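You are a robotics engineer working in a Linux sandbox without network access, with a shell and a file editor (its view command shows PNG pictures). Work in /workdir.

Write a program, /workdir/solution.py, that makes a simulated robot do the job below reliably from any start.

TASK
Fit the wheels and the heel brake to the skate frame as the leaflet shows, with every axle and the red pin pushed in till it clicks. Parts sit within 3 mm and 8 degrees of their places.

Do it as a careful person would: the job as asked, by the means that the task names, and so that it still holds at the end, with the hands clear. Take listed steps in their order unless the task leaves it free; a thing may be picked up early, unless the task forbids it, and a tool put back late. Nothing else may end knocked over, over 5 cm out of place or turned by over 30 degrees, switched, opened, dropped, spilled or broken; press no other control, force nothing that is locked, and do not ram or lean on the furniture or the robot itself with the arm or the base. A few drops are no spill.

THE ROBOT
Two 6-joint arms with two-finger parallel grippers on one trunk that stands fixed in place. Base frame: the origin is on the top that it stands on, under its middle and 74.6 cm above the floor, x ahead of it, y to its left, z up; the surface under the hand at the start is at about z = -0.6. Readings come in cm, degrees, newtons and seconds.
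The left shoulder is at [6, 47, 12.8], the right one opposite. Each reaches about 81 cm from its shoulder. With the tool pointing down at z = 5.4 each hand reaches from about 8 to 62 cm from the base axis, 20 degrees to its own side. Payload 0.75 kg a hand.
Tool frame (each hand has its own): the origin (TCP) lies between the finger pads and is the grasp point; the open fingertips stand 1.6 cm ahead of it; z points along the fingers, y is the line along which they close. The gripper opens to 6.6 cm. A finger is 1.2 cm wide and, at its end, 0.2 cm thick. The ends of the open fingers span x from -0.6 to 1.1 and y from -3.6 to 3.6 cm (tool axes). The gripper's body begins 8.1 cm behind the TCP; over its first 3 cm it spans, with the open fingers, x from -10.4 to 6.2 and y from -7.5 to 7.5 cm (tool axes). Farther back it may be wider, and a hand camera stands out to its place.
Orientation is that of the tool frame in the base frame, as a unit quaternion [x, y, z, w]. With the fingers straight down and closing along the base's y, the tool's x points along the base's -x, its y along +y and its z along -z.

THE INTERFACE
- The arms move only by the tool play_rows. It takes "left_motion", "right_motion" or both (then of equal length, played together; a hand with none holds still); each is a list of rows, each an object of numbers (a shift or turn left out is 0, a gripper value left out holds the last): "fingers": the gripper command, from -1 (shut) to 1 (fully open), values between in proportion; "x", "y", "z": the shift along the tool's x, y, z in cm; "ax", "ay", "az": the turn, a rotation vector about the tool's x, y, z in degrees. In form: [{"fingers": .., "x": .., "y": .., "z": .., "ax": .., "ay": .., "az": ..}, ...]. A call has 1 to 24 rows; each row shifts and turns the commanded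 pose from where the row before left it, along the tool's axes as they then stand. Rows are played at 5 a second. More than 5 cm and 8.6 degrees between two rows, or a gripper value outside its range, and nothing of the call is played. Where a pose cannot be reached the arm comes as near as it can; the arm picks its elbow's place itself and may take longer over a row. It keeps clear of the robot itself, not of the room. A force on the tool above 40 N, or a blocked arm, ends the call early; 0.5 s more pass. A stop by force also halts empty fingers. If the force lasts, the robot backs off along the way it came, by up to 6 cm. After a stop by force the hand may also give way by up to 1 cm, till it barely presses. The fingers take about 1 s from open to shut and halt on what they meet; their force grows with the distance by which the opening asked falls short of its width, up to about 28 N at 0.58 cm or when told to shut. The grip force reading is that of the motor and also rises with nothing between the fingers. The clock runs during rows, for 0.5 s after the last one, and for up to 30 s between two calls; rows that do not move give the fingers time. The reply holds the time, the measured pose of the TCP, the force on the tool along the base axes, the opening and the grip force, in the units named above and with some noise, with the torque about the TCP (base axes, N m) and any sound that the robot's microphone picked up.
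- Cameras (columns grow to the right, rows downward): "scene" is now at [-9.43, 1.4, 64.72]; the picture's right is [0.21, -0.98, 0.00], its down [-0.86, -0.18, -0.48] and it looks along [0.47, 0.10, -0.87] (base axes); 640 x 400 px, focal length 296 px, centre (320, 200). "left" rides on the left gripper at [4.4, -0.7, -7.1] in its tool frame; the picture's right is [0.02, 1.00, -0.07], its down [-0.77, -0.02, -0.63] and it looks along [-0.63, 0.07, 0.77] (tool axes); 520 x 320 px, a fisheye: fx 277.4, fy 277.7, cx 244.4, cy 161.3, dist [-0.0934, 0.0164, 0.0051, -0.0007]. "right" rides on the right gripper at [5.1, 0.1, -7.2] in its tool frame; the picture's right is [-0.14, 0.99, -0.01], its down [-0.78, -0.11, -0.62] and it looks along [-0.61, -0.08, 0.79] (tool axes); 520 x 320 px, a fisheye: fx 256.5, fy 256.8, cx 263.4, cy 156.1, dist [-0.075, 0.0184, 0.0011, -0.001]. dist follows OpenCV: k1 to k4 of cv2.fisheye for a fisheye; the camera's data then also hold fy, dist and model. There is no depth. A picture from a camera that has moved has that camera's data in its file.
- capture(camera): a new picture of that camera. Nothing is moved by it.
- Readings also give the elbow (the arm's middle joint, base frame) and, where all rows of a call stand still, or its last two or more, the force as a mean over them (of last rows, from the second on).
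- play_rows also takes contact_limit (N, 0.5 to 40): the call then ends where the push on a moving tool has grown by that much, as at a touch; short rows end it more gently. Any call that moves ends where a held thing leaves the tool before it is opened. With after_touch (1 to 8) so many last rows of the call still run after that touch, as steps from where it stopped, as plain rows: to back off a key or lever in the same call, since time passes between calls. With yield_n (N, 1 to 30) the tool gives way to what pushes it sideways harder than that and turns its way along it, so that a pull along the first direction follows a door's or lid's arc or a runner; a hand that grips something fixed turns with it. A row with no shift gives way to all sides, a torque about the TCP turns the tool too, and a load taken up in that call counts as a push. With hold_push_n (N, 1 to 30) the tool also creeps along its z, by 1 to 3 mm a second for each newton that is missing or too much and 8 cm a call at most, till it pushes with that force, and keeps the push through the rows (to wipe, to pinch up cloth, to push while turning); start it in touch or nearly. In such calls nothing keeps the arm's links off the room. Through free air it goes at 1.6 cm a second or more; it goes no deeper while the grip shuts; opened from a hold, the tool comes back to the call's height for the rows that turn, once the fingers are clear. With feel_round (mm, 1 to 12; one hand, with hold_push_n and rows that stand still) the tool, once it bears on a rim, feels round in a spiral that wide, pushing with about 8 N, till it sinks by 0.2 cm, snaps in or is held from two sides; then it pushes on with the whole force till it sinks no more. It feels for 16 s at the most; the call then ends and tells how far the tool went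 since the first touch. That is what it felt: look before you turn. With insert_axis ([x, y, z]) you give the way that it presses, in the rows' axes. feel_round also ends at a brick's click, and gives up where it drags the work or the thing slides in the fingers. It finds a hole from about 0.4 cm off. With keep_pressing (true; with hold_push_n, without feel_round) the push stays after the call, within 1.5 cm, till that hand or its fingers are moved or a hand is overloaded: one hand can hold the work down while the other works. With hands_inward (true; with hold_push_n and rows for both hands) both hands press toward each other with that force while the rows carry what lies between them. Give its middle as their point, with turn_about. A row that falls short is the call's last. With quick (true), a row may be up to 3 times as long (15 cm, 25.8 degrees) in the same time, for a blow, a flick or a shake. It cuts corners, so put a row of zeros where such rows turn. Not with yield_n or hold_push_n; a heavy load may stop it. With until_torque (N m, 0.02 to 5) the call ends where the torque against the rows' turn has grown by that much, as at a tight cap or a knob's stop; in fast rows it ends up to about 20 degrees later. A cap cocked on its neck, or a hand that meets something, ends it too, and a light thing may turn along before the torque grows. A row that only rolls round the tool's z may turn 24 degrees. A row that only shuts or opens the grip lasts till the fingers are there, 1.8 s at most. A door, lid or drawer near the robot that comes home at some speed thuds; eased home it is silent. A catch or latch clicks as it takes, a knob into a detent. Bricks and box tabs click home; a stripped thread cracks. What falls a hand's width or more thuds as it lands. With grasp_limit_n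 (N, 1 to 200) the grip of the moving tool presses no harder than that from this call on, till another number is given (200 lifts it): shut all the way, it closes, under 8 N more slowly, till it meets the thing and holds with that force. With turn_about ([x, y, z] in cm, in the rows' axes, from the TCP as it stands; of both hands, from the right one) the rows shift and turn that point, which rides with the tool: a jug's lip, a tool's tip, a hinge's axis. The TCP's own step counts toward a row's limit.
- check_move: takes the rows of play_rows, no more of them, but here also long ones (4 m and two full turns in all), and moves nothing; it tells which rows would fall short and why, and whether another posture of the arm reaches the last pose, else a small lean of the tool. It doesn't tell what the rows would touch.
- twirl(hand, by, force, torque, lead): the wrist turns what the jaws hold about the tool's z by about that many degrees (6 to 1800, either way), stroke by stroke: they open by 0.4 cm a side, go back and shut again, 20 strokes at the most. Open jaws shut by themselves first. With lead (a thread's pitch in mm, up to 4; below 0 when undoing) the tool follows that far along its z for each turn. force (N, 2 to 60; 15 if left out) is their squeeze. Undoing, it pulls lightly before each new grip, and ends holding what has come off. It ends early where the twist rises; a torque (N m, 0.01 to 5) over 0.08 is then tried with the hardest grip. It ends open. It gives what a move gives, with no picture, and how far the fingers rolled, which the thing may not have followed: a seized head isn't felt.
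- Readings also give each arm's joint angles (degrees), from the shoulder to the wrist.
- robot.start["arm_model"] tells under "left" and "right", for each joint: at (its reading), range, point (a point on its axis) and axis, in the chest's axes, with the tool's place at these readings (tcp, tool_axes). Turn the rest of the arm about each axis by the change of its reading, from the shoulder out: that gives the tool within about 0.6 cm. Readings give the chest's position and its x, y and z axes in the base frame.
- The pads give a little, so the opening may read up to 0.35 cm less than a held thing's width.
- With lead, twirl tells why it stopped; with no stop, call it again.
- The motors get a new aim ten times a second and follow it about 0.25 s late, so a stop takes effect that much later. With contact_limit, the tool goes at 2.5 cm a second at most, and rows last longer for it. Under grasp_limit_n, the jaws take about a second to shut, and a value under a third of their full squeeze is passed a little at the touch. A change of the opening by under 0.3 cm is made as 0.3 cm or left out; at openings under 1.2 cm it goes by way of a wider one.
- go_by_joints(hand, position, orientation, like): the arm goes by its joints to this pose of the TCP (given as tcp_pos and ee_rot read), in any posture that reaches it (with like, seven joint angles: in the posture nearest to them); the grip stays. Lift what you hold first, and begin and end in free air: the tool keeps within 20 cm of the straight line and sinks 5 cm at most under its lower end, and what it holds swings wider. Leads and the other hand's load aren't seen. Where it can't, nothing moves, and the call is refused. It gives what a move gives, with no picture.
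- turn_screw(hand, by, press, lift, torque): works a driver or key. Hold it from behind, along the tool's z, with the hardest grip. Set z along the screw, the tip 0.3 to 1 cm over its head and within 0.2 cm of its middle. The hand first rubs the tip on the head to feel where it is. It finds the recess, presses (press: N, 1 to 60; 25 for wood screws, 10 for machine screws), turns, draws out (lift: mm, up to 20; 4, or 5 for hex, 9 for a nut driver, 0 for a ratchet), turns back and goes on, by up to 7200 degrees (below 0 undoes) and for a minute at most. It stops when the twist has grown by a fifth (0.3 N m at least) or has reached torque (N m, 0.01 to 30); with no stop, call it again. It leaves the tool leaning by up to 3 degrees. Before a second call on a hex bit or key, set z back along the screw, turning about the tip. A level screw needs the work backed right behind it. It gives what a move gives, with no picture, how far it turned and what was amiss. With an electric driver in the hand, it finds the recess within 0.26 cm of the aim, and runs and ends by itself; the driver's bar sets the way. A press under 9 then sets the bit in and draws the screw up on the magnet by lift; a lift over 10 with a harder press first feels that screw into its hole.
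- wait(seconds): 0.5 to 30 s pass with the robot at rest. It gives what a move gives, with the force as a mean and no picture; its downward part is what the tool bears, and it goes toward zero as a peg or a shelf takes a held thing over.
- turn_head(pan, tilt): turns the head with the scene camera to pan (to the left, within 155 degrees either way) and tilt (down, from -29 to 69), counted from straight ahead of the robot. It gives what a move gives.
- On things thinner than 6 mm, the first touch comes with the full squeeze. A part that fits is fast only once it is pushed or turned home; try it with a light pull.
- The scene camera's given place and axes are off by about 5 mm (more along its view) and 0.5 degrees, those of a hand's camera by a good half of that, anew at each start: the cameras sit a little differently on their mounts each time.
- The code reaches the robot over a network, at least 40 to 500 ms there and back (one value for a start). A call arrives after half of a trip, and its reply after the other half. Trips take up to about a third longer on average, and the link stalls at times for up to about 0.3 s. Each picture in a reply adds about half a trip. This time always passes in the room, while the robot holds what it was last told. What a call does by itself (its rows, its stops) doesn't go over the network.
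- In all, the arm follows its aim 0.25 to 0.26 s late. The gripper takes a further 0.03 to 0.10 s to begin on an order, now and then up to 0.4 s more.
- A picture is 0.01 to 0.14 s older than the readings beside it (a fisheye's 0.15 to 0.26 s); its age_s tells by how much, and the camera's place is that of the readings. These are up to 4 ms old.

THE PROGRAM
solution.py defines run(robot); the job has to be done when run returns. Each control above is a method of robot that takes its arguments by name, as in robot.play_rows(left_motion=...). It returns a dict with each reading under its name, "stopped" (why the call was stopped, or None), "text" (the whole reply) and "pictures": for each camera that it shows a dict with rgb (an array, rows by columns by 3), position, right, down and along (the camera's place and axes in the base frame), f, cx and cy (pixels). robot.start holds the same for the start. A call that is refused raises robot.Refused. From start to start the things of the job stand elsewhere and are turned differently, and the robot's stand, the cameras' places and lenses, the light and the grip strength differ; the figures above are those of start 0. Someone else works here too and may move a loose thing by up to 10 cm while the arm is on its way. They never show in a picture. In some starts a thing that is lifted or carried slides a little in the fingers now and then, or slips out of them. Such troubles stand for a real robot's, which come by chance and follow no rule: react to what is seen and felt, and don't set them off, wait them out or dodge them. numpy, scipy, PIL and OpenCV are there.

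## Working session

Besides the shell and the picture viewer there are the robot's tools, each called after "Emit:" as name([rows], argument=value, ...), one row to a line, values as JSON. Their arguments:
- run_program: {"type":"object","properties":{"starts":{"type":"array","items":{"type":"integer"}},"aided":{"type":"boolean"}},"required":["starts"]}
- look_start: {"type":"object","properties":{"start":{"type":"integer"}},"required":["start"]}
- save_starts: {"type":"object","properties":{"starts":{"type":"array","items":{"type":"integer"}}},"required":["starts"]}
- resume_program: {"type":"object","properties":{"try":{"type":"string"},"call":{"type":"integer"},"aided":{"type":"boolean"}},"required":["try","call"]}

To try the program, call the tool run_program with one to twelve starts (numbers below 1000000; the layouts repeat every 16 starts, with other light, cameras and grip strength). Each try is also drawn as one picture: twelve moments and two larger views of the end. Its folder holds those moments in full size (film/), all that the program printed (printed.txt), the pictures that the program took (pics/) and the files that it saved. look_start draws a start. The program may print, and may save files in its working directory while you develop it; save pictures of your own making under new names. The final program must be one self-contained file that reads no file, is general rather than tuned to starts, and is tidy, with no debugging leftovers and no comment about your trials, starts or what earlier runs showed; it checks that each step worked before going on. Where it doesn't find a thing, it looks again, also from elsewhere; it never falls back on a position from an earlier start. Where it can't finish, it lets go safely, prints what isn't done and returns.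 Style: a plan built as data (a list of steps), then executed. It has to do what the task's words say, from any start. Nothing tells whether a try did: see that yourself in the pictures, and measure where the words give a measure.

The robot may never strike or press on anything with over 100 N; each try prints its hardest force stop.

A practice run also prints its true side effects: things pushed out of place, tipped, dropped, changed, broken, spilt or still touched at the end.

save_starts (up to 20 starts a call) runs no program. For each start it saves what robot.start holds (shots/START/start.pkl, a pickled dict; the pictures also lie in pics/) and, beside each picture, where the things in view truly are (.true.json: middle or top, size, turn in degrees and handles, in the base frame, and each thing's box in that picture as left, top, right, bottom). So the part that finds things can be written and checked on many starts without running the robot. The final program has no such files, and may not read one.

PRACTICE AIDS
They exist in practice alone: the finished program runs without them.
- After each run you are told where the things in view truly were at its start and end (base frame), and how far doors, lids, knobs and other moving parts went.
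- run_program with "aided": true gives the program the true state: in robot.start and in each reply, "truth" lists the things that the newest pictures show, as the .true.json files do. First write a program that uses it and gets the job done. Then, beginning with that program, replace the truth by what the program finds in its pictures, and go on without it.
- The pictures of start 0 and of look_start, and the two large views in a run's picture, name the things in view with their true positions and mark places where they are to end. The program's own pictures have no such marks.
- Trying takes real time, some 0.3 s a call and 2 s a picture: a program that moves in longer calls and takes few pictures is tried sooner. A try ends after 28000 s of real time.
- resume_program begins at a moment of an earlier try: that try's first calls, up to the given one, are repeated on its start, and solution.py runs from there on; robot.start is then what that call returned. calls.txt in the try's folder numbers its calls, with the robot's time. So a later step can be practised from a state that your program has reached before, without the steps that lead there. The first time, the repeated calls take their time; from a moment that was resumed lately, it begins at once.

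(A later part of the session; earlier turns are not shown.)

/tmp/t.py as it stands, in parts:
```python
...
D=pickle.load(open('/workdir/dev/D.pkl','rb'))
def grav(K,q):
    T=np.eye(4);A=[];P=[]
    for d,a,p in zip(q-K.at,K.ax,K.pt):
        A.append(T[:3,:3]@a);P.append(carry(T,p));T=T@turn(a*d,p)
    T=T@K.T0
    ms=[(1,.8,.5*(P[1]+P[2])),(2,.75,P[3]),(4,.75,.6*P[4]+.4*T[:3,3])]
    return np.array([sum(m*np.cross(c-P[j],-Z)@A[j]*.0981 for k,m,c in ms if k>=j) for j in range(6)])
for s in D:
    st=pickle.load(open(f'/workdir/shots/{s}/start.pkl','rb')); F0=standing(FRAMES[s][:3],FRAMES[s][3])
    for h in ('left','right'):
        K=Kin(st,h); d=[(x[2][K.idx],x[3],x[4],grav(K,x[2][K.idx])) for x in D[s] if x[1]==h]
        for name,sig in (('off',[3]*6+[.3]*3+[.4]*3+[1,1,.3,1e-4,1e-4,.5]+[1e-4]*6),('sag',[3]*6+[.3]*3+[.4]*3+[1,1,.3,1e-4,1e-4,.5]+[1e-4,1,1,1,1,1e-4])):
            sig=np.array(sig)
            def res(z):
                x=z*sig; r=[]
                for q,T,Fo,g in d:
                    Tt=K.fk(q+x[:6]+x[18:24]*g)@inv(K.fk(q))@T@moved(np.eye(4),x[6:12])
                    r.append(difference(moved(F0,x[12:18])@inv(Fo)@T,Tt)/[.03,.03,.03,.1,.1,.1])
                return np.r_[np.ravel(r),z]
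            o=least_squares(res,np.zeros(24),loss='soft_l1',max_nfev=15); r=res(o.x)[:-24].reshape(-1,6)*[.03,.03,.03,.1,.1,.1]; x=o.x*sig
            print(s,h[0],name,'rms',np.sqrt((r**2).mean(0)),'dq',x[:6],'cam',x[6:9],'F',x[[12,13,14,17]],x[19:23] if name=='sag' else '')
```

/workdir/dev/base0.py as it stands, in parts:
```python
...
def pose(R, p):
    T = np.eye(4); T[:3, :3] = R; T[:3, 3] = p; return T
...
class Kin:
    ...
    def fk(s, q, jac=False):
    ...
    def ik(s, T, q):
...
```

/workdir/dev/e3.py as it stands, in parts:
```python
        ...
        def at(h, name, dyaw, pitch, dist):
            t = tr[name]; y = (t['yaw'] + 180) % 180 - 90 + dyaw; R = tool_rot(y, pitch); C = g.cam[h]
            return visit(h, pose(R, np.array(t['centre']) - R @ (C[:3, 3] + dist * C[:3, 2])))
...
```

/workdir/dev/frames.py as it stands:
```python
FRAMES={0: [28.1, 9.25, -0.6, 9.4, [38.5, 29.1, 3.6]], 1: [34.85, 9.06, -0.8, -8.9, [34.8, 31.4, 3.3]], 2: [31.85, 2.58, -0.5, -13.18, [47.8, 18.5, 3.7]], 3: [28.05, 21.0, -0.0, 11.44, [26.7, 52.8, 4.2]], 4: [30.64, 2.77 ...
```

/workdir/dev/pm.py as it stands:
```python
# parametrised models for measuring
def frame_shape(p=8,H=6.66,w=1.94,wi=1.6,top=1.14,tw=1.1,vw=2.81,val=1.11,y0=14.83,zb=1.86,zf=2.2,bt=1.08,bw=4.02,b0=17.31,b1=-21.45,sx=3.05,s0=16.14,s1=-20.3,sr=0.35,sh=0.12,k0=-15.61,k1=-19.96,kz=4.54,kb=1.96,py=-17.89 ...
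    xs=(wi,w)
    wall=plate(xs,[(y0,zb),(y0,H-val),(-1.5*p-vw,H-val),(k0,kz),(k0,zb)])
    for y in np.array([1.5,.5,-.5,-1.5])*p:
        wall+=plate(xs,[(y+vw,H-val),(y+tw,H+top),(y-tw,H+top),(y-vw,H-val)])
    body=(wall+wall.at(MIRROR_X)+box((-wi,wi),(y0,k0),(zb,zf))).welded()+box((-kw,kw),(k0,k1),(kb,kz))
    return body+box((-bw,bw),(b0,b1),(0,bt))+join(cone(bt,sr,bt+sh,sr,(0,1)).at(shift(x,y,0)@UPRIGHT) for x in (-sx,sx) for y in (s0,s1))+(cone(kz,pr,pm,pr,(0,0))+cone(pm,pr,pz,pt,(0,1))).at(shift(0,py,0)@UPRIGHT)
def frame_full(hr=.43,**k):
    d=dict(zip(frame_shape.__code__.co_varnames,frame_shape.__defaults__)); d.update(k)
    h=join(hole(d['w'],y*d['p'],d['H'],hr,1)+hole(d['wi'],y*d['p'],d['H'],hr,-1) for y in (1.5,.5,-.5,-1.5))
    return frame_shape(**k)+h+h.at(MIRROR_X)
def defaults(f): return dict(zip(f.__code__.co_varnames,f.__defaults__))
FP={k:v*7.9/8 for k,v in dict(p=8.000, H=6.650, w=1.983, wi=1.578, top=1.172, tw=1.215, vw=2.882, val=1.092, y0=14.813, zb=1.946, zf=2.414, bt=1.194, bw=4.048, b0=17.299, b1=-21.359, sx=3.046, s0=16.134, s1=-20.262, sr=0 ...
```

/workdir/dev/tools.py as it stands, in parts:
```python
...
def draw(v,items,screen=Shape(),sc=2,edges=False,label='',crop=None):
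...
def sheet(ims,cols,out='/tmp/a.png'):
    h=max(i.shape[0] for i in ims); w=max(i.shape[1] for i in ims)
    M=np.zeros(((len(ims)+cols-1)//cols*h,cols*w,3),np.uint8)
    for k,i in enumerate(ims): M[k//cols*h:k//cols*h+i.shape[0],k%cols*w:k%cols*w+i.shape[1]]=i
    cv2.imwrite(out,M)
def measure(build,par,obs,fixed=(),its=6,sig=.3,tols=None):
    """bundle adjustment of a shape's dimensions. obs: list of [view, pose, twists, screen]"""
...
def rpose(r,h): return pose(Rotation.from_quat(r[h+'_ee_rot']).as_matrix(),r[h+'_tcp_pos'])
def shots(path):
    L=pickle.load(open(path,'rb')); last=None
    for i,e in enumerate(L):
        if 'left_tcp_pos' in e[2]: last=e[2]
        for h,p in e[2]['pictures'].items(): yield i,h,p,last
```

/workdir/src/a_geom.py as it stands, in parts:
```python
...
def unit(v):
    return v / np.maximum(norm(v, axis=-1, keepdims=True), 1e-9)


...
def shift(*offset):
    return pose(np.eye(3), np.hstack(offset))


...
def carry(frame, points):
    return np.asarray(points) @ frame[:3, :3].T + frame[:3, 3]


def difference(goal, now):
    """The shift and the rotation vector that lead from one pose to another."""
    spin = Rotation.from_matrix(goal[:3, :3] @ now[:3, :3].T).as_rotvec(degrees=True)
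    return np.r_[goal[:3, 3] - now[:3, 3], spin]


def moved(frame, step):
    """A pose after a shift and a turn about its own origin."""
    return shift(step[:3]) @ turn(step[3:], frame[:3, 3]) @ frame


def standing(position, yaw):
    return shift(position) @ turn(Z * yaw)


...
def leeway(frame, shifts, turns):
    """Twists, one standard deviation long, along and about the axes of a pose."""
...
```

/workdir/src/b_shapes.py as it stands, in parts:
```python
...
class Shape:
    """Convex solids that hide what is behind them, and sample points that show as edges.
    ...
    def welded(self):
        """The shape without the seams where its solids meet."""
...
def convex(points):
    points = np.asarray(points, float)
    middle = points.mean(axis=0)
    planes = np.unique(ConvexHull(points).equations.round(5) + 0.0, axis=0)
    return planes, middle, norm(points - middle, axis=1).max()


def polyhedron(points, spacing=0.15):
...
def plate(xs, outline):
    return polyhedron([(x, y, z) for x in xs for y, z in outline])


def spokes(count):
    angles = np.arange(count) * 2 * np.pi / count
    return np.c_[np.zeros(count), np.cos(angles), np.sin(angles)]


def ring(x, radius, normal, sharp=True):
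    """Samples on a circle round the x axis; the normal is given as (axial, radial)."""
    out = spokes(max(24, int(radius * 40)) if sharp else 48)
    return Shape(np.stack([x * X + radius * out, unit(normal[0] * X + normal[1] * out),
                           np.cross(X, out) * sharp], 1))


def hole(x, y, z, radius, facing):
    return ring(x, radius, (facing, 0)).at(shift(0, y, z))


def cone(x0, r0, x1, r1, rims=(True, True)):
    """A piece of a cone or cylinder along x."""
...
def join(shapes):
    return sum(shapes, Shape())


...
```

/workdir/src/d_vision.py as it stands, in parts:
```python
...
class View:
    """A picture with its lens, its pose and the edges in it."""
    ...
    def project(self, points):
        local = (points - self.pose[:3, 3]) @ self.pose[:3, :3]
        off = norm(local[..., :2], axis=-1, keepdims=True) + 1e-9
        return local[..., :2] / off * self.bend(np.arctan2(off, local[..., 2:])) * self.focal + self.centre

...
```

```bash
cd /workdir; python3 - <<'EOF'
s=open('/tmp/t.py').read()
s=s[:s.index('for s in D:')]
s+='''
for s in D:
    st=pickle.load(open(f'/workdir/shots/{s}/start.pkl','rb')); F0=standing(FRAMES[s][:3],FRAMES[s][3])
    for h in ('left','right'):
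        K=Kin(st,h); d=[(x[2][K.idx],x[3],x[4],grav(K,x[2][K.idx])) for x in D[s] if x[1]==h]
        p=st['pictures'][h]; C=carry(inv(rpose(st,h)),p['position'])
        for name,sig in (('scale',[3]*6+[.3]*3+[.4]*3+[1,1,.3,1e-4,1e-4,.5]+[.05]+[1e-4]*5),('tilt',[3]*6+[.3]*3+[.4]*3+[1,1,.3,1,1,.5]+[.05]+[.5]*5)):
            sig=np.array(sig)
            def res(z):
                x=z*sig; r=[]
                for q,T,Fo,g in d:
                    c=carry(T,C); Fo=pose(Fo[:3,:3],c+(Fo[:3,3]-c)*(1+x[18]))
                    Tt=K.fk(q+x[:6]+x[18:24]*g)@inv(K.fk(q))@T@moved(np.eye(4),x[6:12])
                    r.append(difference(moved(F0,x[12:18])@inv(Fo)@T,Tt)/[.03,.03,.03,.1,.1,.1])
                return np.r_[np.ravel(r),z]
            z=np.zeros(24)
            for it in range(4):
                r=res(z); J=np.array([(res(z+1e-4*e)-r)/1e-4 for e in np.eye(24)]).T; w=np.ones(len(r))
                if it>1: w[:-24]=1/(1+(r[:-24]/3)**2)
                z-=np.linalg.solve((J.T*w)@J,(J.T*w)@r)
            r=res(z)[:-24].reshape(-1,6)*[.03,.03,.03,.1,.1,.1]; x=z*sig
            print(s,h[0],name,'rms',np.sqrt((r**2).mean(0)),'dq',x[:6],'cam',x[6:12],'F',x[12:18],'pitch %.3f'%(7.9*(1+x[18])),x[19:23] if name=='tilt' else '')
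'''
open('/workdir/dev/errfit.py','w').write(s)
EOF
python3 dev/errfit.py
```

```text
1 l scale rms [0.03 0.04 0.04 0.11 0.19 0.1 ] dq [-0.05 -0.11  0.3   0.9   0.52  1.24] cam [-0.36  0.08  0.45 -0.22 -0.02 -0.03] F [ 0.57 -1.06 -0.02  0.   -0.    0.04] pitch 7.810 
1 l tilt rms [0.04 0.05 0.03 0.11 0.18 0.09] dq [-0.05 -0.05 -0.02  0.82  0.55  1.23] cam [-0.37  0.09  0.44 -0.28  0.01 -0.04] F [ 0.57 -1.   -0.1   0.2  -0.02  0.03] pitch 7.804 [ 0.01  0.1   0.04 -0.16]
1 r scale rms [0.04 0.02 0.04 0.09 0.2  0.07] dq [-0.36 -0.71  0.83  1.93 -0.64 -4.16] cam [ 0.32  0.03 -0.23  0.13 -0.05 -0.06] F [ 0.67 -0.66  0.16 -0.   -0.    0.28] pitch 7.807 
1 r tilt rms [0.04 0.02 0.02 0.09 0.2  0.05] dq [-0.44 -0.36  0.81  1.62 -0.58 -4.24] cam [ 0.27  0.01 -0.28  0.24 -0.04 -0.07] F [ 0.92 -0.72  0.03 -0.34 -0.32  0.35] pitch 7.792 [ 0.01 -0.07 -0.2  -0.17]
4 l scale rms [0.03 0.03 0.04 0.14 0.21 0.12] dq [-0.17 -0.45  0.06  2.88  1.89 -4.52] cam [ 0.16 -0.02 -0.14  0.2   0.17  0.08] F [-1.74 -0.33  0.3   0.   -0.    0.36] pitch 7.804 
4 l tilt rms [0.03 0.04 0.02 0.13 0.16 0.09] dq [-0.2   0.16 -0.48  2.69  1.86 -4.59] cam [ 0.12 -0.01 -0.16  0.06  0.18  0.07] F [-1.6  -0.23 -0.05  0.55 -0.15  0.33] pitch 7.796 [-0.01  0.12 -0.18 -0.22]
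4 r scale rms [0.03 0.02 0.04 0.16 0.17 0.09] dq [-1.58  0.16 -0.12  2.36  0.1  -2.88] cam [-0.15  0.17 -0.31 -0.11 -0.59 -0.05] F [ 0.23  0.06  0.18 -0.    0.    0.09] pitch 7.796 
4 r tilt rms [0.03 0.02 0.03 0.15 0.13 0.08] dq [-1.57  0.99 -0.58  2.44  0.08 -2.85] cam [-0.16  0.18 -0.37 -0.06 -0.52 -0.04] F [ 0.13 -0.03 -0.38 -0.57  0.32  0.07] pitch 7.789 [-0.02  0.12 -0.16 -0.58]
6 l scale rms [0.02 0.05 0.03 0.23 0.12 0.08] dq [ 0.99  0.08  0.11 -1.68 -0.48  0.35] cam [ 0.02 -0.04  0.07 -0.21  0.02 -0.  ] F [ 0.14  0.69  0.21  0.   -0.   -0.03] pitch 7.818 
6 l tilt rms [0.03 0.05 0.03 0.22 0.12 0.07] dq [ 0.99 -0.02  0.13 -1.68 -0.44  0.34] cam [ 0.02 -0.04  0.04 -0.22  0.04 -0.01] F [ 0.16  0.67  0.32 -0.08 -0.06 -0.03] pitch 7.820 [ 0.01 -0.02 -0.38 -0.21]
6 r scale rms [0.03 0.03 0.05 0.08 0.21 0.12] dq [ 0.57  0.17  0.22 -2.47 -0.65  1.54] cam [ 0.29  0.18  0.28 -0.03  0.    0.01] F [ 0.58  0.63 -0.08 -0.   -0.    0.07] pitch 7.823 
6 r tilt rms [0.03 0.02 0.03 0.09 0.19 0.09] dq [ 0.51 -0.54  0.37 -2.72 -0.58  1.45] cam [ 0.29  0.14  0.29  0.01 -0.06  0.01] F [ 0.77  0.54  0.36  0.19 -0.38  0.12] pitch 7.829 [0.02 0.02 0.18 0.11]
8 l scale rms [0.05 0.03 0.04 0.18 0.23 0.12] dq [ 1.08  0.25  0.3  -2.37 -0.93  3.65] cam [ 0.04 -0.18  0.04 -0.28 -0.2  -0.05] F [-0.69  0.07 -0.04 -0.    0.    0.17] pitch 7.808 
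8 l tilt rms [0.05 0.02 0.04 0.16 0.18 0.11] dq [ 1.16 -0.51 -0.3  -2.29 -0.97  3.74] cam [ 0.06 -0.21  0.11 -0.24 -0.28 -0.05] F [-0.82  0.03  0.32 -0.42 -0.13  0.19] pitch 7.804 [0.01 0.25 0.28 0.2 ]
8 r scale rms [0.04 0.02 0.03 0.12 0.27 0.07] dq [-1.2   0.12 -0.37  2.29  0.44  2.74] cam [-0.24 -0.09  0.66  0.06 -0.18  0.07] F [-0.21  0.14  0.17 -0.   -0.    0.01] pitch 7.806 
8 r tilt rms [0.04 0.02 0.03 0.1  0.23 0.06] dq [-1.23  0.37 -0.24  2.24  0.53  2.74] cam [-0.25 -0.09  0.58  0.12 -0.13  0.06] F [-0.19  0.07 -0.01 -0.3   0.08 -0.  ] pitch 7.806 [ 0.01 -0.06 -0.35 -0.47]
10 l scale rms [0.05 0.02 0.04 0.11 0.19 0.08] dq [ 0.15  0.15 -0.02  0.56 -1.11  1.79] cam [-0.03  0.16 -0.31 -0.1   0.04 -0.04] F [ 0.26 -0.05  0.11 -0.    0.   -0.08] pitch 7.814 
10 l tilt rms [0.05 0.02 0.03 0.08 0.17 0.08] dq [ 0.15  0.52  0.17  0.72 -1.13  1.81] cam [-0.01  0.15 -0.35 -0.12  0.13 -0.04] F [ 0.12  0.05 -0.3   0.39  0.36 -0.05] pitch 7.817 [ 0.01 -0.04 -0.15 -0.17]
10 r scale rms [0.04 0.02 0.06 0.12 0.25 0.09] dq [ 0.33 -0.34  0.1  -0.56 -3.3  -0.28] cam [0.35 0.02 0.45 0.03 0.2  0.02] F [ 0.95  0.04  0.38 -0.   -0.    0.16] pitch 7.798 
10 r tilt rms [0.03 0.02 0.04 0.12 0.13 0.08] dq [ 0.31  0.44  0.02 -0.79 -3.25 -0.33] cam [ 0.32  0.01  0.34  0.17  0.19 -0.01] F [ 1.06 -0.13 -0.24 -0.82 -0.06  0.24] pitch 7.804 [ 0.02 -0.03 -0.24 -0.34]
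```

```bash
cd /workdir
python3 - <<'EOF'
s=open('/workdir/dev/errfit.py').read()
s=s.replace(",('tilt',[3]*6+[.3]*3+[.4]*3+[1,1,.3,1,1,.5]+[.05]+[.5]*5))",",)").replace("for s in D:","CAL={}\nfor s in D:").replace("            print(s,h[0]","            CAL[s,h]=x\n            0 and print(s,h[0]")
s+='''
OUT=[]
for s in D:
    st=pickle.load(open(f'/workdir/shots/{s}/start.pkl','rb')); n={'left':0,'right':0}
    for i,h,p,r in shots(f'/workdir/runs/006_start{s}/log.pkl'):
        if h=='scene' or i==0: continue
        n[h]+=1; K=Kin(st,h); q=np.array(r[h+'_joint angles'])[K.idx]; x=CAL[s,h]; T=rpose(r,h)
        tool=K.fk(q+x[:6])@inv(K.fk(q))@T
        cam=tool@moved(np.eye(4),x[6:12])@inv(T)@pose(Rotation.from_matrix(np.c_[p['right'],p['down'],p['along']]).as_matrix(),p['position'])
        OUT.append(dict(s=s,h=h,n=n[h],pic=p,tool=tool,cam=cam,gap=r[h+'_finger_gap'],F=moved(standing(FRAMES[s][:3],FRAMES[s][3]),x[12:18])))
pickle.dump(OUT,open('/workdir/dev/V.pkl','wb'))
'''
exec(s)
EOF
cat >> dev/tools.py <<'EOF'
def cview(o):
    v=View(o['pic']); v.pose=o['cam']; return v
def truth(s):
    return json.load(open(f'/workdir/shots/{s}/pics/000_scene.true.json'))['things']
EOF
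cat >> dev/pm.py <<'EOF'
def blade(zt=1.6,x0=.6,x1=-.6,yi=0.0,th=.2,b0=1.6,b1=-1.6,yb=0.0,yo=2.3,o0=1.6):
    return polyhedron([(x0,yi,zt),(x1,yi,zt),(x0,th,zt),(x1,th,zt),(b0,yb,-4),(b1,yb,-4),(o0,yo,-4),(b1,yo,-4)])
EOF
cat > /tmp/t.py <<'EOF'
exec(open('/workdir/dev/tools.py').read())
V=[o for o in pickle.load(open('/workdir/dev/V.pkl','rb')) if o['n']<=5]
print([o['gap'] for o in V[:5]])
B=blade()
sheet([draw(cview(o),[(B.at(shift(0,o['gap']/2,0))+B.at(MIRROR_Y@shift(0,o['gap']/2,0))).at(o['tool'])],sc=2)[::1] for o in (V[10],V[11],V[12],V[19])],2)
EOF
python3 /tmp/t.py
```

```text
[4.59, 3.01, 1.49, 0.0, 6.6]
```

View /tmp/a.png

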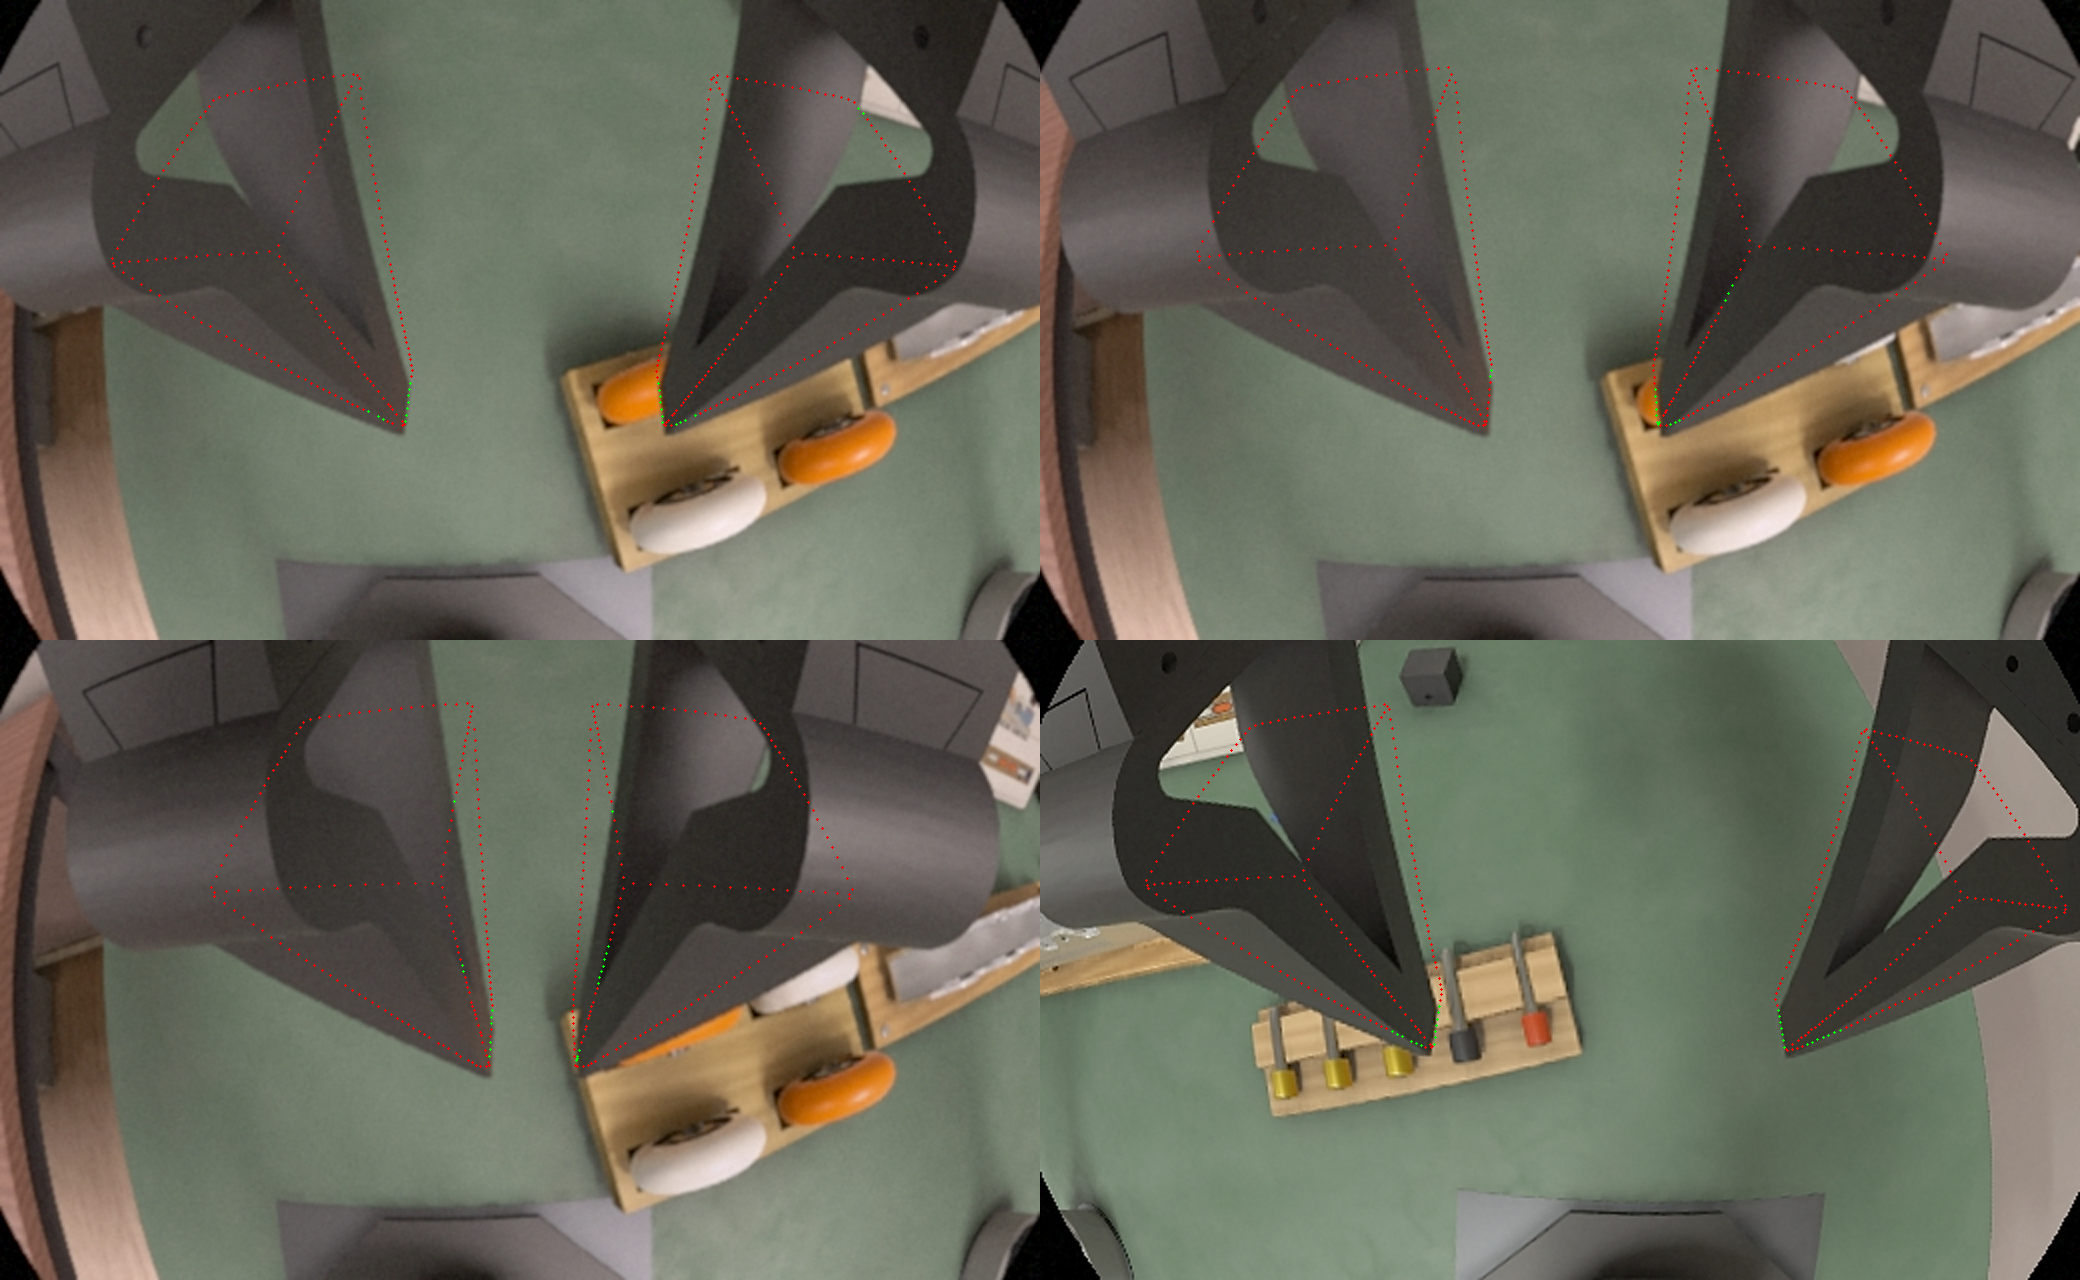

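```bash
cd /workdir; cat >> dev/pm.py <<'EOF'
def holder_shape(a=2.3,ai=1.6,y0=-3.65,y1=-8.75,i0=-4.15,i1=-8.2,h=3.7,fl=1.5,ya=1.15,z0=1.1,z1=3.1,at=2.0,hz=2.1,hr=.47,qy=-6.2,qz=2.4,qr=.35,py=-5.75,pr=.45):
    side=box((ai,a),(y0,y1),(fl,h))+box((at,a),(ya,y0),(z0,z1))
    body=(side+side.at(MIRROR_X)+box((-a,a),(y0,y1),(0,fl))+box((-ai,ai),(y0,i0),(fl,h))+box((-ai,ai),(i1,y1),(fl,h))).welded()
    H=hole(a,0,hz,hr,1)+hole(at,0,hz,hr,-1)+hole(a,qy,qz,qr,1)+hole(ai,qy,qz,qr,-1)
    return body+H+H.at(MIRROR_X)+hole(fl,0,0,pr,1).at(shift(0,py,0)@UPRIGHT)
def pad_shape(a=1.5,b=1.8,h=3.8,z=.8,r=.35):
    return box((-a,a),(-b,b),(0,h))+hole(a,0,z,r,1)+hole(-a,0,z,r,-1)
def wheel_shape(R=3.6,hw=1.2,rad=1.4,core=2.1,cw=1.15,br=1.1,bw=1.2,boss=.6,bx=1.5,bore=.43):
    an=np.radians(np.arange(-90,91,7.5))
    s=join(ring(hw*np.sin(a),R-rad+rad*np.cos(a),(np.sin(a)/hw,np.cos(a)/rad),False) for a in an)
    s.solids=[convex(np.vstack([hw*np.sin(a)*X+(R-rad+rad*np.cos(a))*spokes(24) for a in an[::4]]))]
    side=ring(cw,core,(1,0))+ring(bw,br,(1,0))+cone(bw,boss,bx,boss,(0,1))+ring(bx,bore,(1,0))
    side.samples[:,0,0]=np.maximum(side.samples[:,0,0],hw-.02)
    return s+side+side.at(MIRROR_X)
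def pin_shape(L=4.1,R=.8,r=.4,hl=1.6,tl=.5,tr=.2):
    return cone(-hl,R,0,R)+cone(0,r,L-tl,r,(0,0))+cone(L-tl,r,L,tr,(0,1))
def rest_shape(x0=-3.5,x1=3.5,b=10,t=.8,r0=-.5,r1=2.4,h=2.1,g=.45,ax=-1.1,az=2.0,pz=1.9,L=4.1,LB=4.8,LP=4.8,R=.8,RP=.7,r=.4,rp=.3,hl=1.6,tl=.5,tr=.2,trp=.15):
    s=box((x0,x1),(-b,b),(0,t)); ys=[-b-g,-8,-4,0,4,8,b+g]
    s+=join(box((r0,r1),(p+g,q-g),(t,h)) for p,q in zip(ys,ys[1:]))
    G=pin_shape(L,R,r,hl,tl,tr)
    return s+join(G.at(shift(ax,y,az)) for y in (8,4,0))+pin_shape(LB,R,r,hl,tl,tr).at(shift(ax,-4,az))+pin_shape(LP,RP,rp,hl,tl,trp).at(shift(ax,-8,pz))
def rack_shape(a=5.6,b=9,h=2.6,wx=3.4,wy=4.65,sw=1.35,sl=3.6,RW=3.6,RO=3.8,zw=4.2,zo=4.4,hw=1.2,rad=1.4,core=2.1,br=1.1,boss=.6,bx=1.5,bore=.43):
    s=box((-a,a),(-b,b),(0,h)); W=[wheel_shape(R,hw,rad,core,hw,br,hw,boss,bx,bore).at(shift(0,0,z)) for R,z in ((RW,zw),(RO,zo))]
    for i in (-1,1):
        for j in (-1,1):
            s+=(W[i*j>0]+Shape(box((-sw,sw),(-sl,sl),(h-.5,h)).samples)).at(shift(i*wx,j*wy,0))
    return s
EOF
cat > /tmp/t.py <<'EOF'
exec(open('/workdir/dev/tools.py').read())
V=pickle.load(open('/workdir/dev/V.pkl','rb'))
obs=[]
for o in V:
    if o['n'] in (1,2,3,5):
        v=cview(o)
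        for M in (np.eye(4),MIRROR_Y): obs.append([v,o['tool']@M@shift(0,o['gap']/2,0),leeway(o['tool'],.05,.05),Shape()])
def bl(**k):
    B=blade(**k); p,n,t=B.samples.transpose(1,0,2)
    return Shape(B.samples[(p[:,2]>-3.5)&(((n[:,0]<-.5)&(n[:,1]<-.5))|((n[:,0]>.5)&(n[:,1]>.4))|(n[:,2]>.6))],B.solids)
par=measure(bl,dict(zt=1.6,x0=.8,x1=-.4,yi=0.0,th=.2,b0=2,b1=-1.6,yb=0.2,yo=2.2,o0=2.0),obs,its=8,tols=[6,4,3,2,1.5,1,1,1],fixed=['b0'])
obs=[];S=frame_full(**{k:x*7.8/7.9 for k,x in FP.items()})
for o in V:
    if 5<o['n']<=21 and o['n']%3:
        B=(blade(**par)+box((-2,2.2),(.3,3.2),(-8,-4))).at(shift(0,3.3,0)); scr=(B+B.at(MIRROR_Y)).at(o['tool'])
        v=cview(o); obs.append([v,o['F'],leeway(o['tool'],.2,.5),scr])
par=measure(frame_full,{k:x*7.8/7.9 for k,x in FP.items()},obs,fixed=['p'],its=7)
EOF
python3 /tmp/t.py
cat > /tmp/t2.py <<'EOF'
exec(open('/workdir/dev/tools.py').read())
V=pickle.load(open('/workdir/dev/V.pkl','rb'))
B=(blade(x0=.8,x1=-.4,b0=2,o0=2,yb=.15)+box((-2,2.2),(.3,3.2),(-8,-4))).at(shift(0,3.3,0)); B=B+B.at(MIRROR_Y); ims=[]
for name,build,off,fixed in (('brake holder',holder_shape,3.8,['a']),('brake pad',pad_shape,0,['h']),('axle rest',rest_shape,0,['x0']),('wheel rack',rack_shape,0,['b'])):
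    obs=[];S=build()
    for o in V:
        if o['n']<=21: continue
        t=[t for t in truth(o['s']) if t['name']==name][0]
        T=standing([*t['centre'][:2],t['foot_top_z'][0]],t['yaw']+90)@shift(0,off,0)
        c=carry(inv(o['cam']),t['centre'])
        if norm(c)>24 or unit(c)[2]<.93: continue
        v=cview(o); tw=leeway(shift(t['centre']),.4,1); scr=B.at(o['tool']); f=v.fit(S,T,tw,scr)
        if f.share>.3: obs.append([v,f.pose,leeway(shift(t['centre']),.3,.5),scr,np.array(t['centre'])])
    print(name,len(obs)); par=measure(build,defaults(build),obs,fixed=fixed,its=9,tols=[3,3,2,2,1.5,1,1,.8,.8]); S=build(**par)
    ims+=[draw(o[0],[S.at(o[1])],o[3],sc=2,crop=(o[0].project(o[4]),250,220)) for o in (obs[len(obs)//2],obs[-2])]
sheet(ims,4)
EOF
python3 /tmp/t2.py
```

```text
share 0.958
zt=1.677(0.05), x0=0.785(0.02), x1=-0.214(0.03), yi=0.007, th=0.185(0.02), b0=2.000, b1=-2.286(0.05), yb=0.591(0.02), yo=2.714(0.05), o0=1.910(0.02)
share 0.802
p=7.800, H=6.492, w=1.943, wi=1.535, top=1.170, tw=1.201, vw=2.809, val=1.018, y0=14.462, zb=1.946, zf=2.380(0.02), bt=1.270, bw=3.936, b0=16.814, b1=-20.807, sx=2.984, s0=15.754, s1=-19.761, sr=0.423, sh=-0.023, k0=-15.202, k1=-19.442, kz=4.450, kb=1.976, py=-17.473, pz=5.707(0.02), pm=5.388(0.04), pr=0.399, pt=0.174, kw=1.932, hr=0.460
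brake holder 21
share 0.858
a=2.300, ai=1.542, y0=-4.275(0.02), y1=-8.779(0.02), i0=-4.269(0.03), i1=-8.387(0.02), h=3.664(0.02), fl=1.559(0.03), ya=1.096(0.02), z0=0.923(0.02), z1=3.051(0.02), at=1.998, hz=1.990(0.02), hr=0.486, qy=-6.526(0.02), qz=2.731(0.02), qr=0.321, py=-5.788(0.02), pr=0.435
brake pad 10
share 0.825
a=1.527, b=1.813, h=3.800, z=1.138(0.03), r=0.384
axle rest 20
share 0.809
x0=-3.500, x1=3.513, b=10.029, t=1.070, r0=-0.388, r1=2.414, h=2.015, g=0.429, ax=-0.984, az=1.948, pz=1.889, L=4.124(0.02), LB=4.835(0.03), LP=4.842(0.03), R=0.778, RP=0.667, r=0.371, rp=0.242, hl=1.571, tl=0.223(0.03), tr=0.153(0.02), trp=0.007(0.04)
wheel rack 20
share 0.828
a=5.593, b=9.000, h=2.497(0.02), wx=3.389, wy=4.582, sw=1.259, sl=3.438, RW=3.596, RO=3.768, zw=4.129(0.02), zo=4.375(0.02), hw=1.192, rad=1.243(0.02), core=2.137, br=1.100, boss=0.385, bx=1.502, bore=0.391(0.05)
```

View /tmp/a.png

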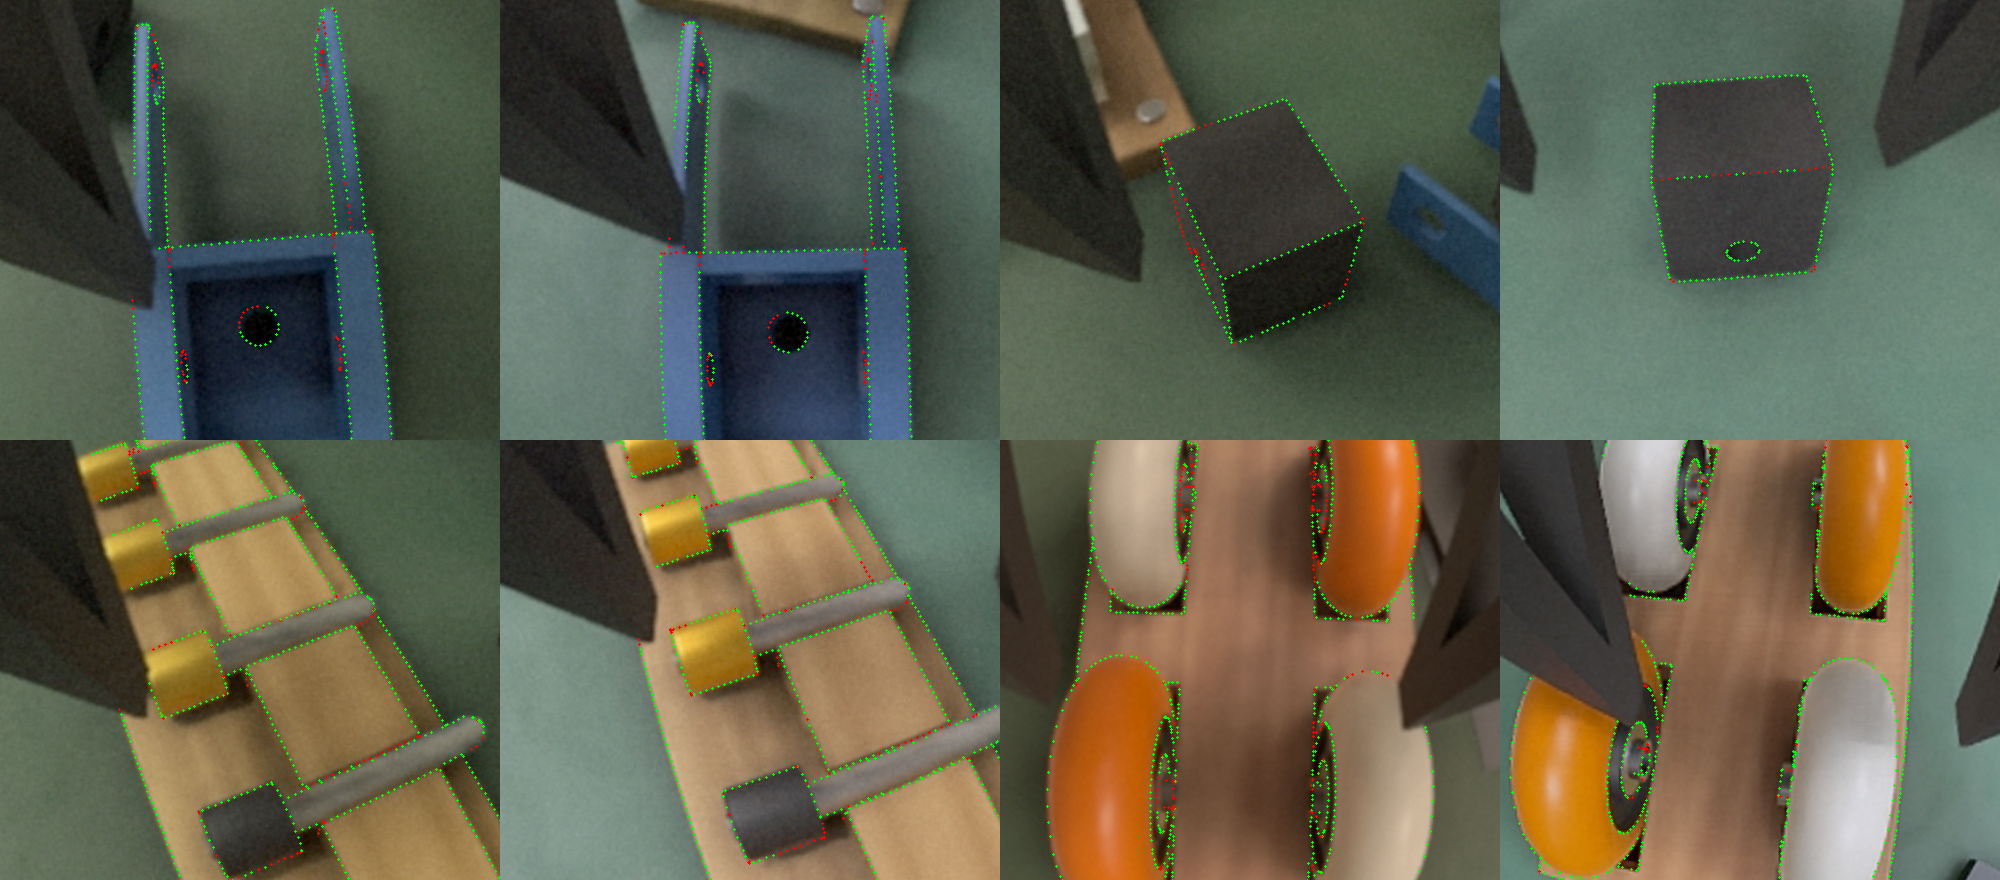

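```bash
cd /workdir
cat > src/c_models.py <<'EOF'
# ---------------------------------------------------------------- the things
# Each thing has x along the axles, y towards the skate's toe and z up.

AXLE_HEIGHT = 6.5
AXLE_PLACES = (11.7, 3.9, -3.9, -11.7)
FRAME_SIDE = 1.95
HOLDER_SIDE = 2.3
HOLDER_REACH = 6.53
HOLDER_SEAT = shift(0, AXLE_PLACES[3] - HOLDER_REACH, 4.5)
POCKET_FLOOR = 1.56
POCKET_RIM = 3.68
PIN_HEIGHT = 2.72
HEAD_LENGTH = 1.58


def frame_shape():
    xs, valley, top = (1.54, 1.94), AXLE_HEIGHT - 1.02, AXLE_HEIGHT + 1.17
    wall = plate(xs, [(14.47, 1.95), (14.47, valley), (-14.5, valley), (-15.2, 4.46), (-15.2, 1.95)])
    wall += join(plate(xs, [(y + 2.8, valley), (y + 1.2, top), (y - 1.2, top), (y - 2.8, valley)])
                 for y in AXLE_PLACES)
    channel = (wall + wall.at(MIRROR_X) + box((-1.54, 1.54), (14.47, -15.2), (1.95, 2.38))).welded()
    holes = join(hole(x, y, AXLE_HEIGHT, 0.46, facing) for y in AXLE_PLACES for x, facing in zip(xs, (-1, 1)))
    heel = box((-1.93, 1.93), (-15.2, -19.44), (1.98, 4.46))
    peg = cone(4.46, 0.4, 5.39, 0.4, (False, False)) + cone(5.39, 0.4, 5.71, 0.18, (False, True))
    board = box((-3.94, 3.94), (16.81, -20.81), (0, 1.27))
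    screws = join(hole(1.29, y, x, 0.42, 1).at(UPRIGHT) for x in (-2.98, 2.98) for y in (15.75, -19.76))
    return channel + holes + holes.at(MIRROR_X) + heel + peg.at(shift(0, -17.48, 0) @ UPRIGHT) + board + screws


def wheel_shape(radius):
    angles = np.radians(np.arange(-90, 91, 7.5))
    profile = np.c_[1.19 * np.sin(angles), radius - 1.25 + 1.24 * np.cos(angles), np.sin(angles), np.cos(angles)]
    tyre = join(ring(x, r, normal, False) for x, r, *normal in profile)
    tyre += Shape(solids=[convex(np.vstack([x * X + r * spokes(20) for x, r, _, _ in profile[::4]]))])
    hub = ring(1.18, radius - 1.56, (1, 0)) + ring(1.19, 1.1, (1, 0)) + ring(1.5, 0.42, (1, 0))
    return tyre + hub + hub.at(MIRROR_X)


def pin_shape(head, shaft, length):
    return (cone(-HEAD_LENGTH, head, 0, head) + cone(0, shaft, length - 0.35, shaft, (False, False))
            + cone(length - 0.35, shaft, length, shaft / 2, (False, True)))


def holder_shape():
    outer, inner, walls = HOLDER_SIDE, 1.55, (POCKET_FLOOR, POCKET_RIM)
    side = box((inner, outer), (-2.25, 2.25), walls) + box((2.0, outer), (2.25, 7.62), (0.93, 3.05))
    end = box((-inner, inner), (1.86, 2.25), walls)
    floor = box((-outer, outer), (-2.25, 2.25), (0, POCKET_FLOOR))
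    holes = (hole(outer, HOLDER_REACH, 2.0, 0.48, 1) + hole(2.0, HOLDER_REACH, 2.0, 0.48, -1)
             + hole(outer, 0, PIN_HEIGHT, 0.33, 1) + hole(inner, 0, PIN_HEIGHT, 0.33, -1))
    body = (side + side.at(MIRROR_X) + end + end.at(MIRROR_Y) + floor).welded()
    return body + holes + holes.at(MIRROR_X) + hole(POCKET_FLOOR, 0.74, 0, 0.44, 1).at(UPRIGHT)


def pad_shape():
    bore = hole(1.51, 0, 1.14, 0.38, 1)
    return box((-1.51, 1.51), (-1.8, 1.8), (0, 3.8)) + bore + bore.at(MIRROR_X)


REST_SLOTS = [shift(-1.0, y, 1.96) for y in (8, 4, 0, -4, -8)]
RACK_SLOTS = [shift(x, y, 4.26) for x in (-3.39, 3.39) for y in (-4.6, 4.6)]


def rest_shape():
    grooves = (-10.43, -8, -4, 0, 4, 8, 10.43)
    ridge = join(box((-0.39, 2.41), (a + 0.43, b - 0.43), (1.07, 2.02)) for a, b in zip(grooves, grooves[1:]))
    return box((-3.5, 3.5), (-10, 10), (0, 1.07)) + ridge


def rack_shape():
    slot = Shape(box((-1.26, 1.26), (-3.44, 3.44), (2.0, 2.5)).samples)
    return box((-5.6, 5.6), (-9, 9), (0, 2.5)) + join(slot.at(shift(place[:2, 3], 0)) for place in RACK_SLOTS)


def leaflet_shape():
    return polyhedron([(x + back, y, z) for x, z in ((0, 0.2), (9.5, 26.4)) for y in (-21, 21) for back in (0, 0.2)])


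def finger_shape():
    """One finger in the tool frame, its inner face at y = 0; only its outline counts as edges."""
    tip = [(x, y, 1.68) for x in (0.79, -0.21) for y in (0.01, 0.19)]
    blade = polyhedron(tip + [(2.0, 0.59, -4), (-2.29, 0.59, -4), (1.91, 2.71, -4), (-2.29, 2.71, -4)])
    (_, _, z), (nx, ny, nz), _ = blade.samples.transpose(1, 2, 0)
    outline = (z > -3.5) & (((nx < -0.5) & (ny < -0.5)) | ((nx > 0.5) & (ny > 0.4)) | (nz > 0.6))
    knuckle = [(x, y, z) for y in (0.7, 3.2) for x, z in ((2.0, -3.7), (-2.29, -4), (2.0, -8), (-3.7, -8))]
    return Shape(blade.samples[outline], blade.solids + [convex(knuckle)])


FINGER = finger_shape()


def fingers(gap):
    one = FINGER.at(shift(0, gap / 2, 0))
    return one + one.at(MIRROR_Y)


EOF
cat > /tmp/t.py <<'EOF'
import sys; sys.path.insert(0,'/workdir/dev')
from base0 import Kin
exec(open('/workdir/dev/tools.py').read())
for s in (1,4,6,8,10):
  L=pickle.load(open(f'/workdir/runs/006_start{s}/log.pkl','rb'))
  for h in ('left','right'):
    K=Kin(L[0][2],h); prev=K.at; E=[];Dr=[];cr=[];d=np.zeros(6); qp=None
    for e in L[1:]:
        r=e[2]
        if h+'_tcp_pos' not in r: continue
        if 'out of reach' in r['text'] or r['stopped']: break
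        q=np.array(r[h+'_joint angles'])[K.idx]; qc=K.ik(e[3][h],q)
        if qc is None: continue
        if e[0]=='play_rows' and h+'_motion' in e[1]: d=qc-prev; act=True; qp=np.array(r[h+'_tcp_pos'])
        elif e[0]=='wait' and qp is not None: E.append(qc-q);Dr.append(d); cr.append(norm(qp-r[h+'_tcp_pos'])); qp=None
        prev=qc
    E=np.array(E);Dr=np.array(Dr)
    if len(E): print(s,h,len(E),'lead*dir',np.array([np.median((E[:,j]*np.sign(Dr[:,j]))[abs(Dr[:,j])>1]) for j in range(1,6)]),'sd',E.std(0),'creep',np.median(cr).round(2),np.max(cr).round(2))
def leaf(x0=-9,x1=0,b=21,z0=.2,z1=26.4): return polyhedron([(x+k,y,z) for x,z in ((x0,z0),(x1,z1)) for y in (-b,b) for k in (0,.2)])
obs=[];ims=[]
for s in (1,4,6,8,10):
    t=[t for t in truth(s) if t['name']=='skate leaflet'][0]; T=standing([*t['centre'][:2],t['foot_top_z'][0]],t['yaw']+90)
    for i,h,p,r in shots(f'/workdir/runs/006_start{s}/log.pkl'):
        if h=='scene' and i and r['head pan, tilt'][1]<50:
            v=View(p); ims.append(draw(v,[leaf().at(T),box((-9.65,9.65),(-21,21),(0,.1)).at(T)],sc=2,crop=(v.project(np.array(t['centre'])),240,200)))
sheet(ims[:4],4)
EOF
sed -i 's/^def frame_shape/def p_frame_shape/; s/frame_shape\.__/p_frame_shape.__/g; s/return frame_shape/return p_frame_shape/' dev/pm.py; sed -i "/pm.py/d" dev/tools.py; python3 /tmp/t.py 2>&1 | grep -v Warn
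```

```text
  return _methods._mean(a, axis=axis, dtype=dtype,
  ret = ret.dtype.type(ret / rcount)
1 left 23 lead*dir [ 0.63  0.02 -0.24 -0.14  0.13] sd [0.33 0.23 0.51 0.68 0.36 0.58] creep 0.05 0.17
1 right 26 lead*dir [0.15 0.6  0.19 0.07 0.36] sd [0.18 0.4  0.4  0.48 0.41 0.37] creep 0.07 0.3
4 left 23 lead*dir [ 0.41 -0.03 -0.21 -0.11 -0.21] sd [0.32 0.42 0.47 0.37 0.39 0.38] creep 0.06 0.15
4 right 28 lead*dir [ 0.09 -0.16  0.19 -0.31  0.17] sd [0.44 0.37 0.48 0.53 0.38 0.79] creep 0.08 0.14
6 left 21 lead*dir [ 0.31  0.42 -0.2   0.15  0.08] sd [0.26 0.26 0.3  0.93 0.31 0.74] creep 0.08 0.16
6 right 1 lead*dir [-0.01 -0.31   nan -0.63 -0.92] sd [0. 0. 0. 0. 0. 0.] creep 0.07 0.07
8 left 23 lead*dir [ 0.52  0.19 -0.2   0.18  0.27] sd [0.37 0.29 0.27 0.55 0.28 0.57] creep 0.07 0.13
8 right 26 lead*dir [ 0.2   0.69 -0.02  0.58  0.61] sd [0.25 0.36 0.44 0.51 0.35 0.61] creep 0.05 0.13
10 left 23 lead*dir [0.13 0.   0.02 0.01 0.08] sd [0.2  0.31 0.39 0.27 0.36 0.27] creep 0.05 0.14
10 right 28 lead*dir [-0.08  0.99  0.69  0.38  0.16] sd [0.38 0.38 0.48 0.55 0.45 0.58] creep 0.05 0.17
```

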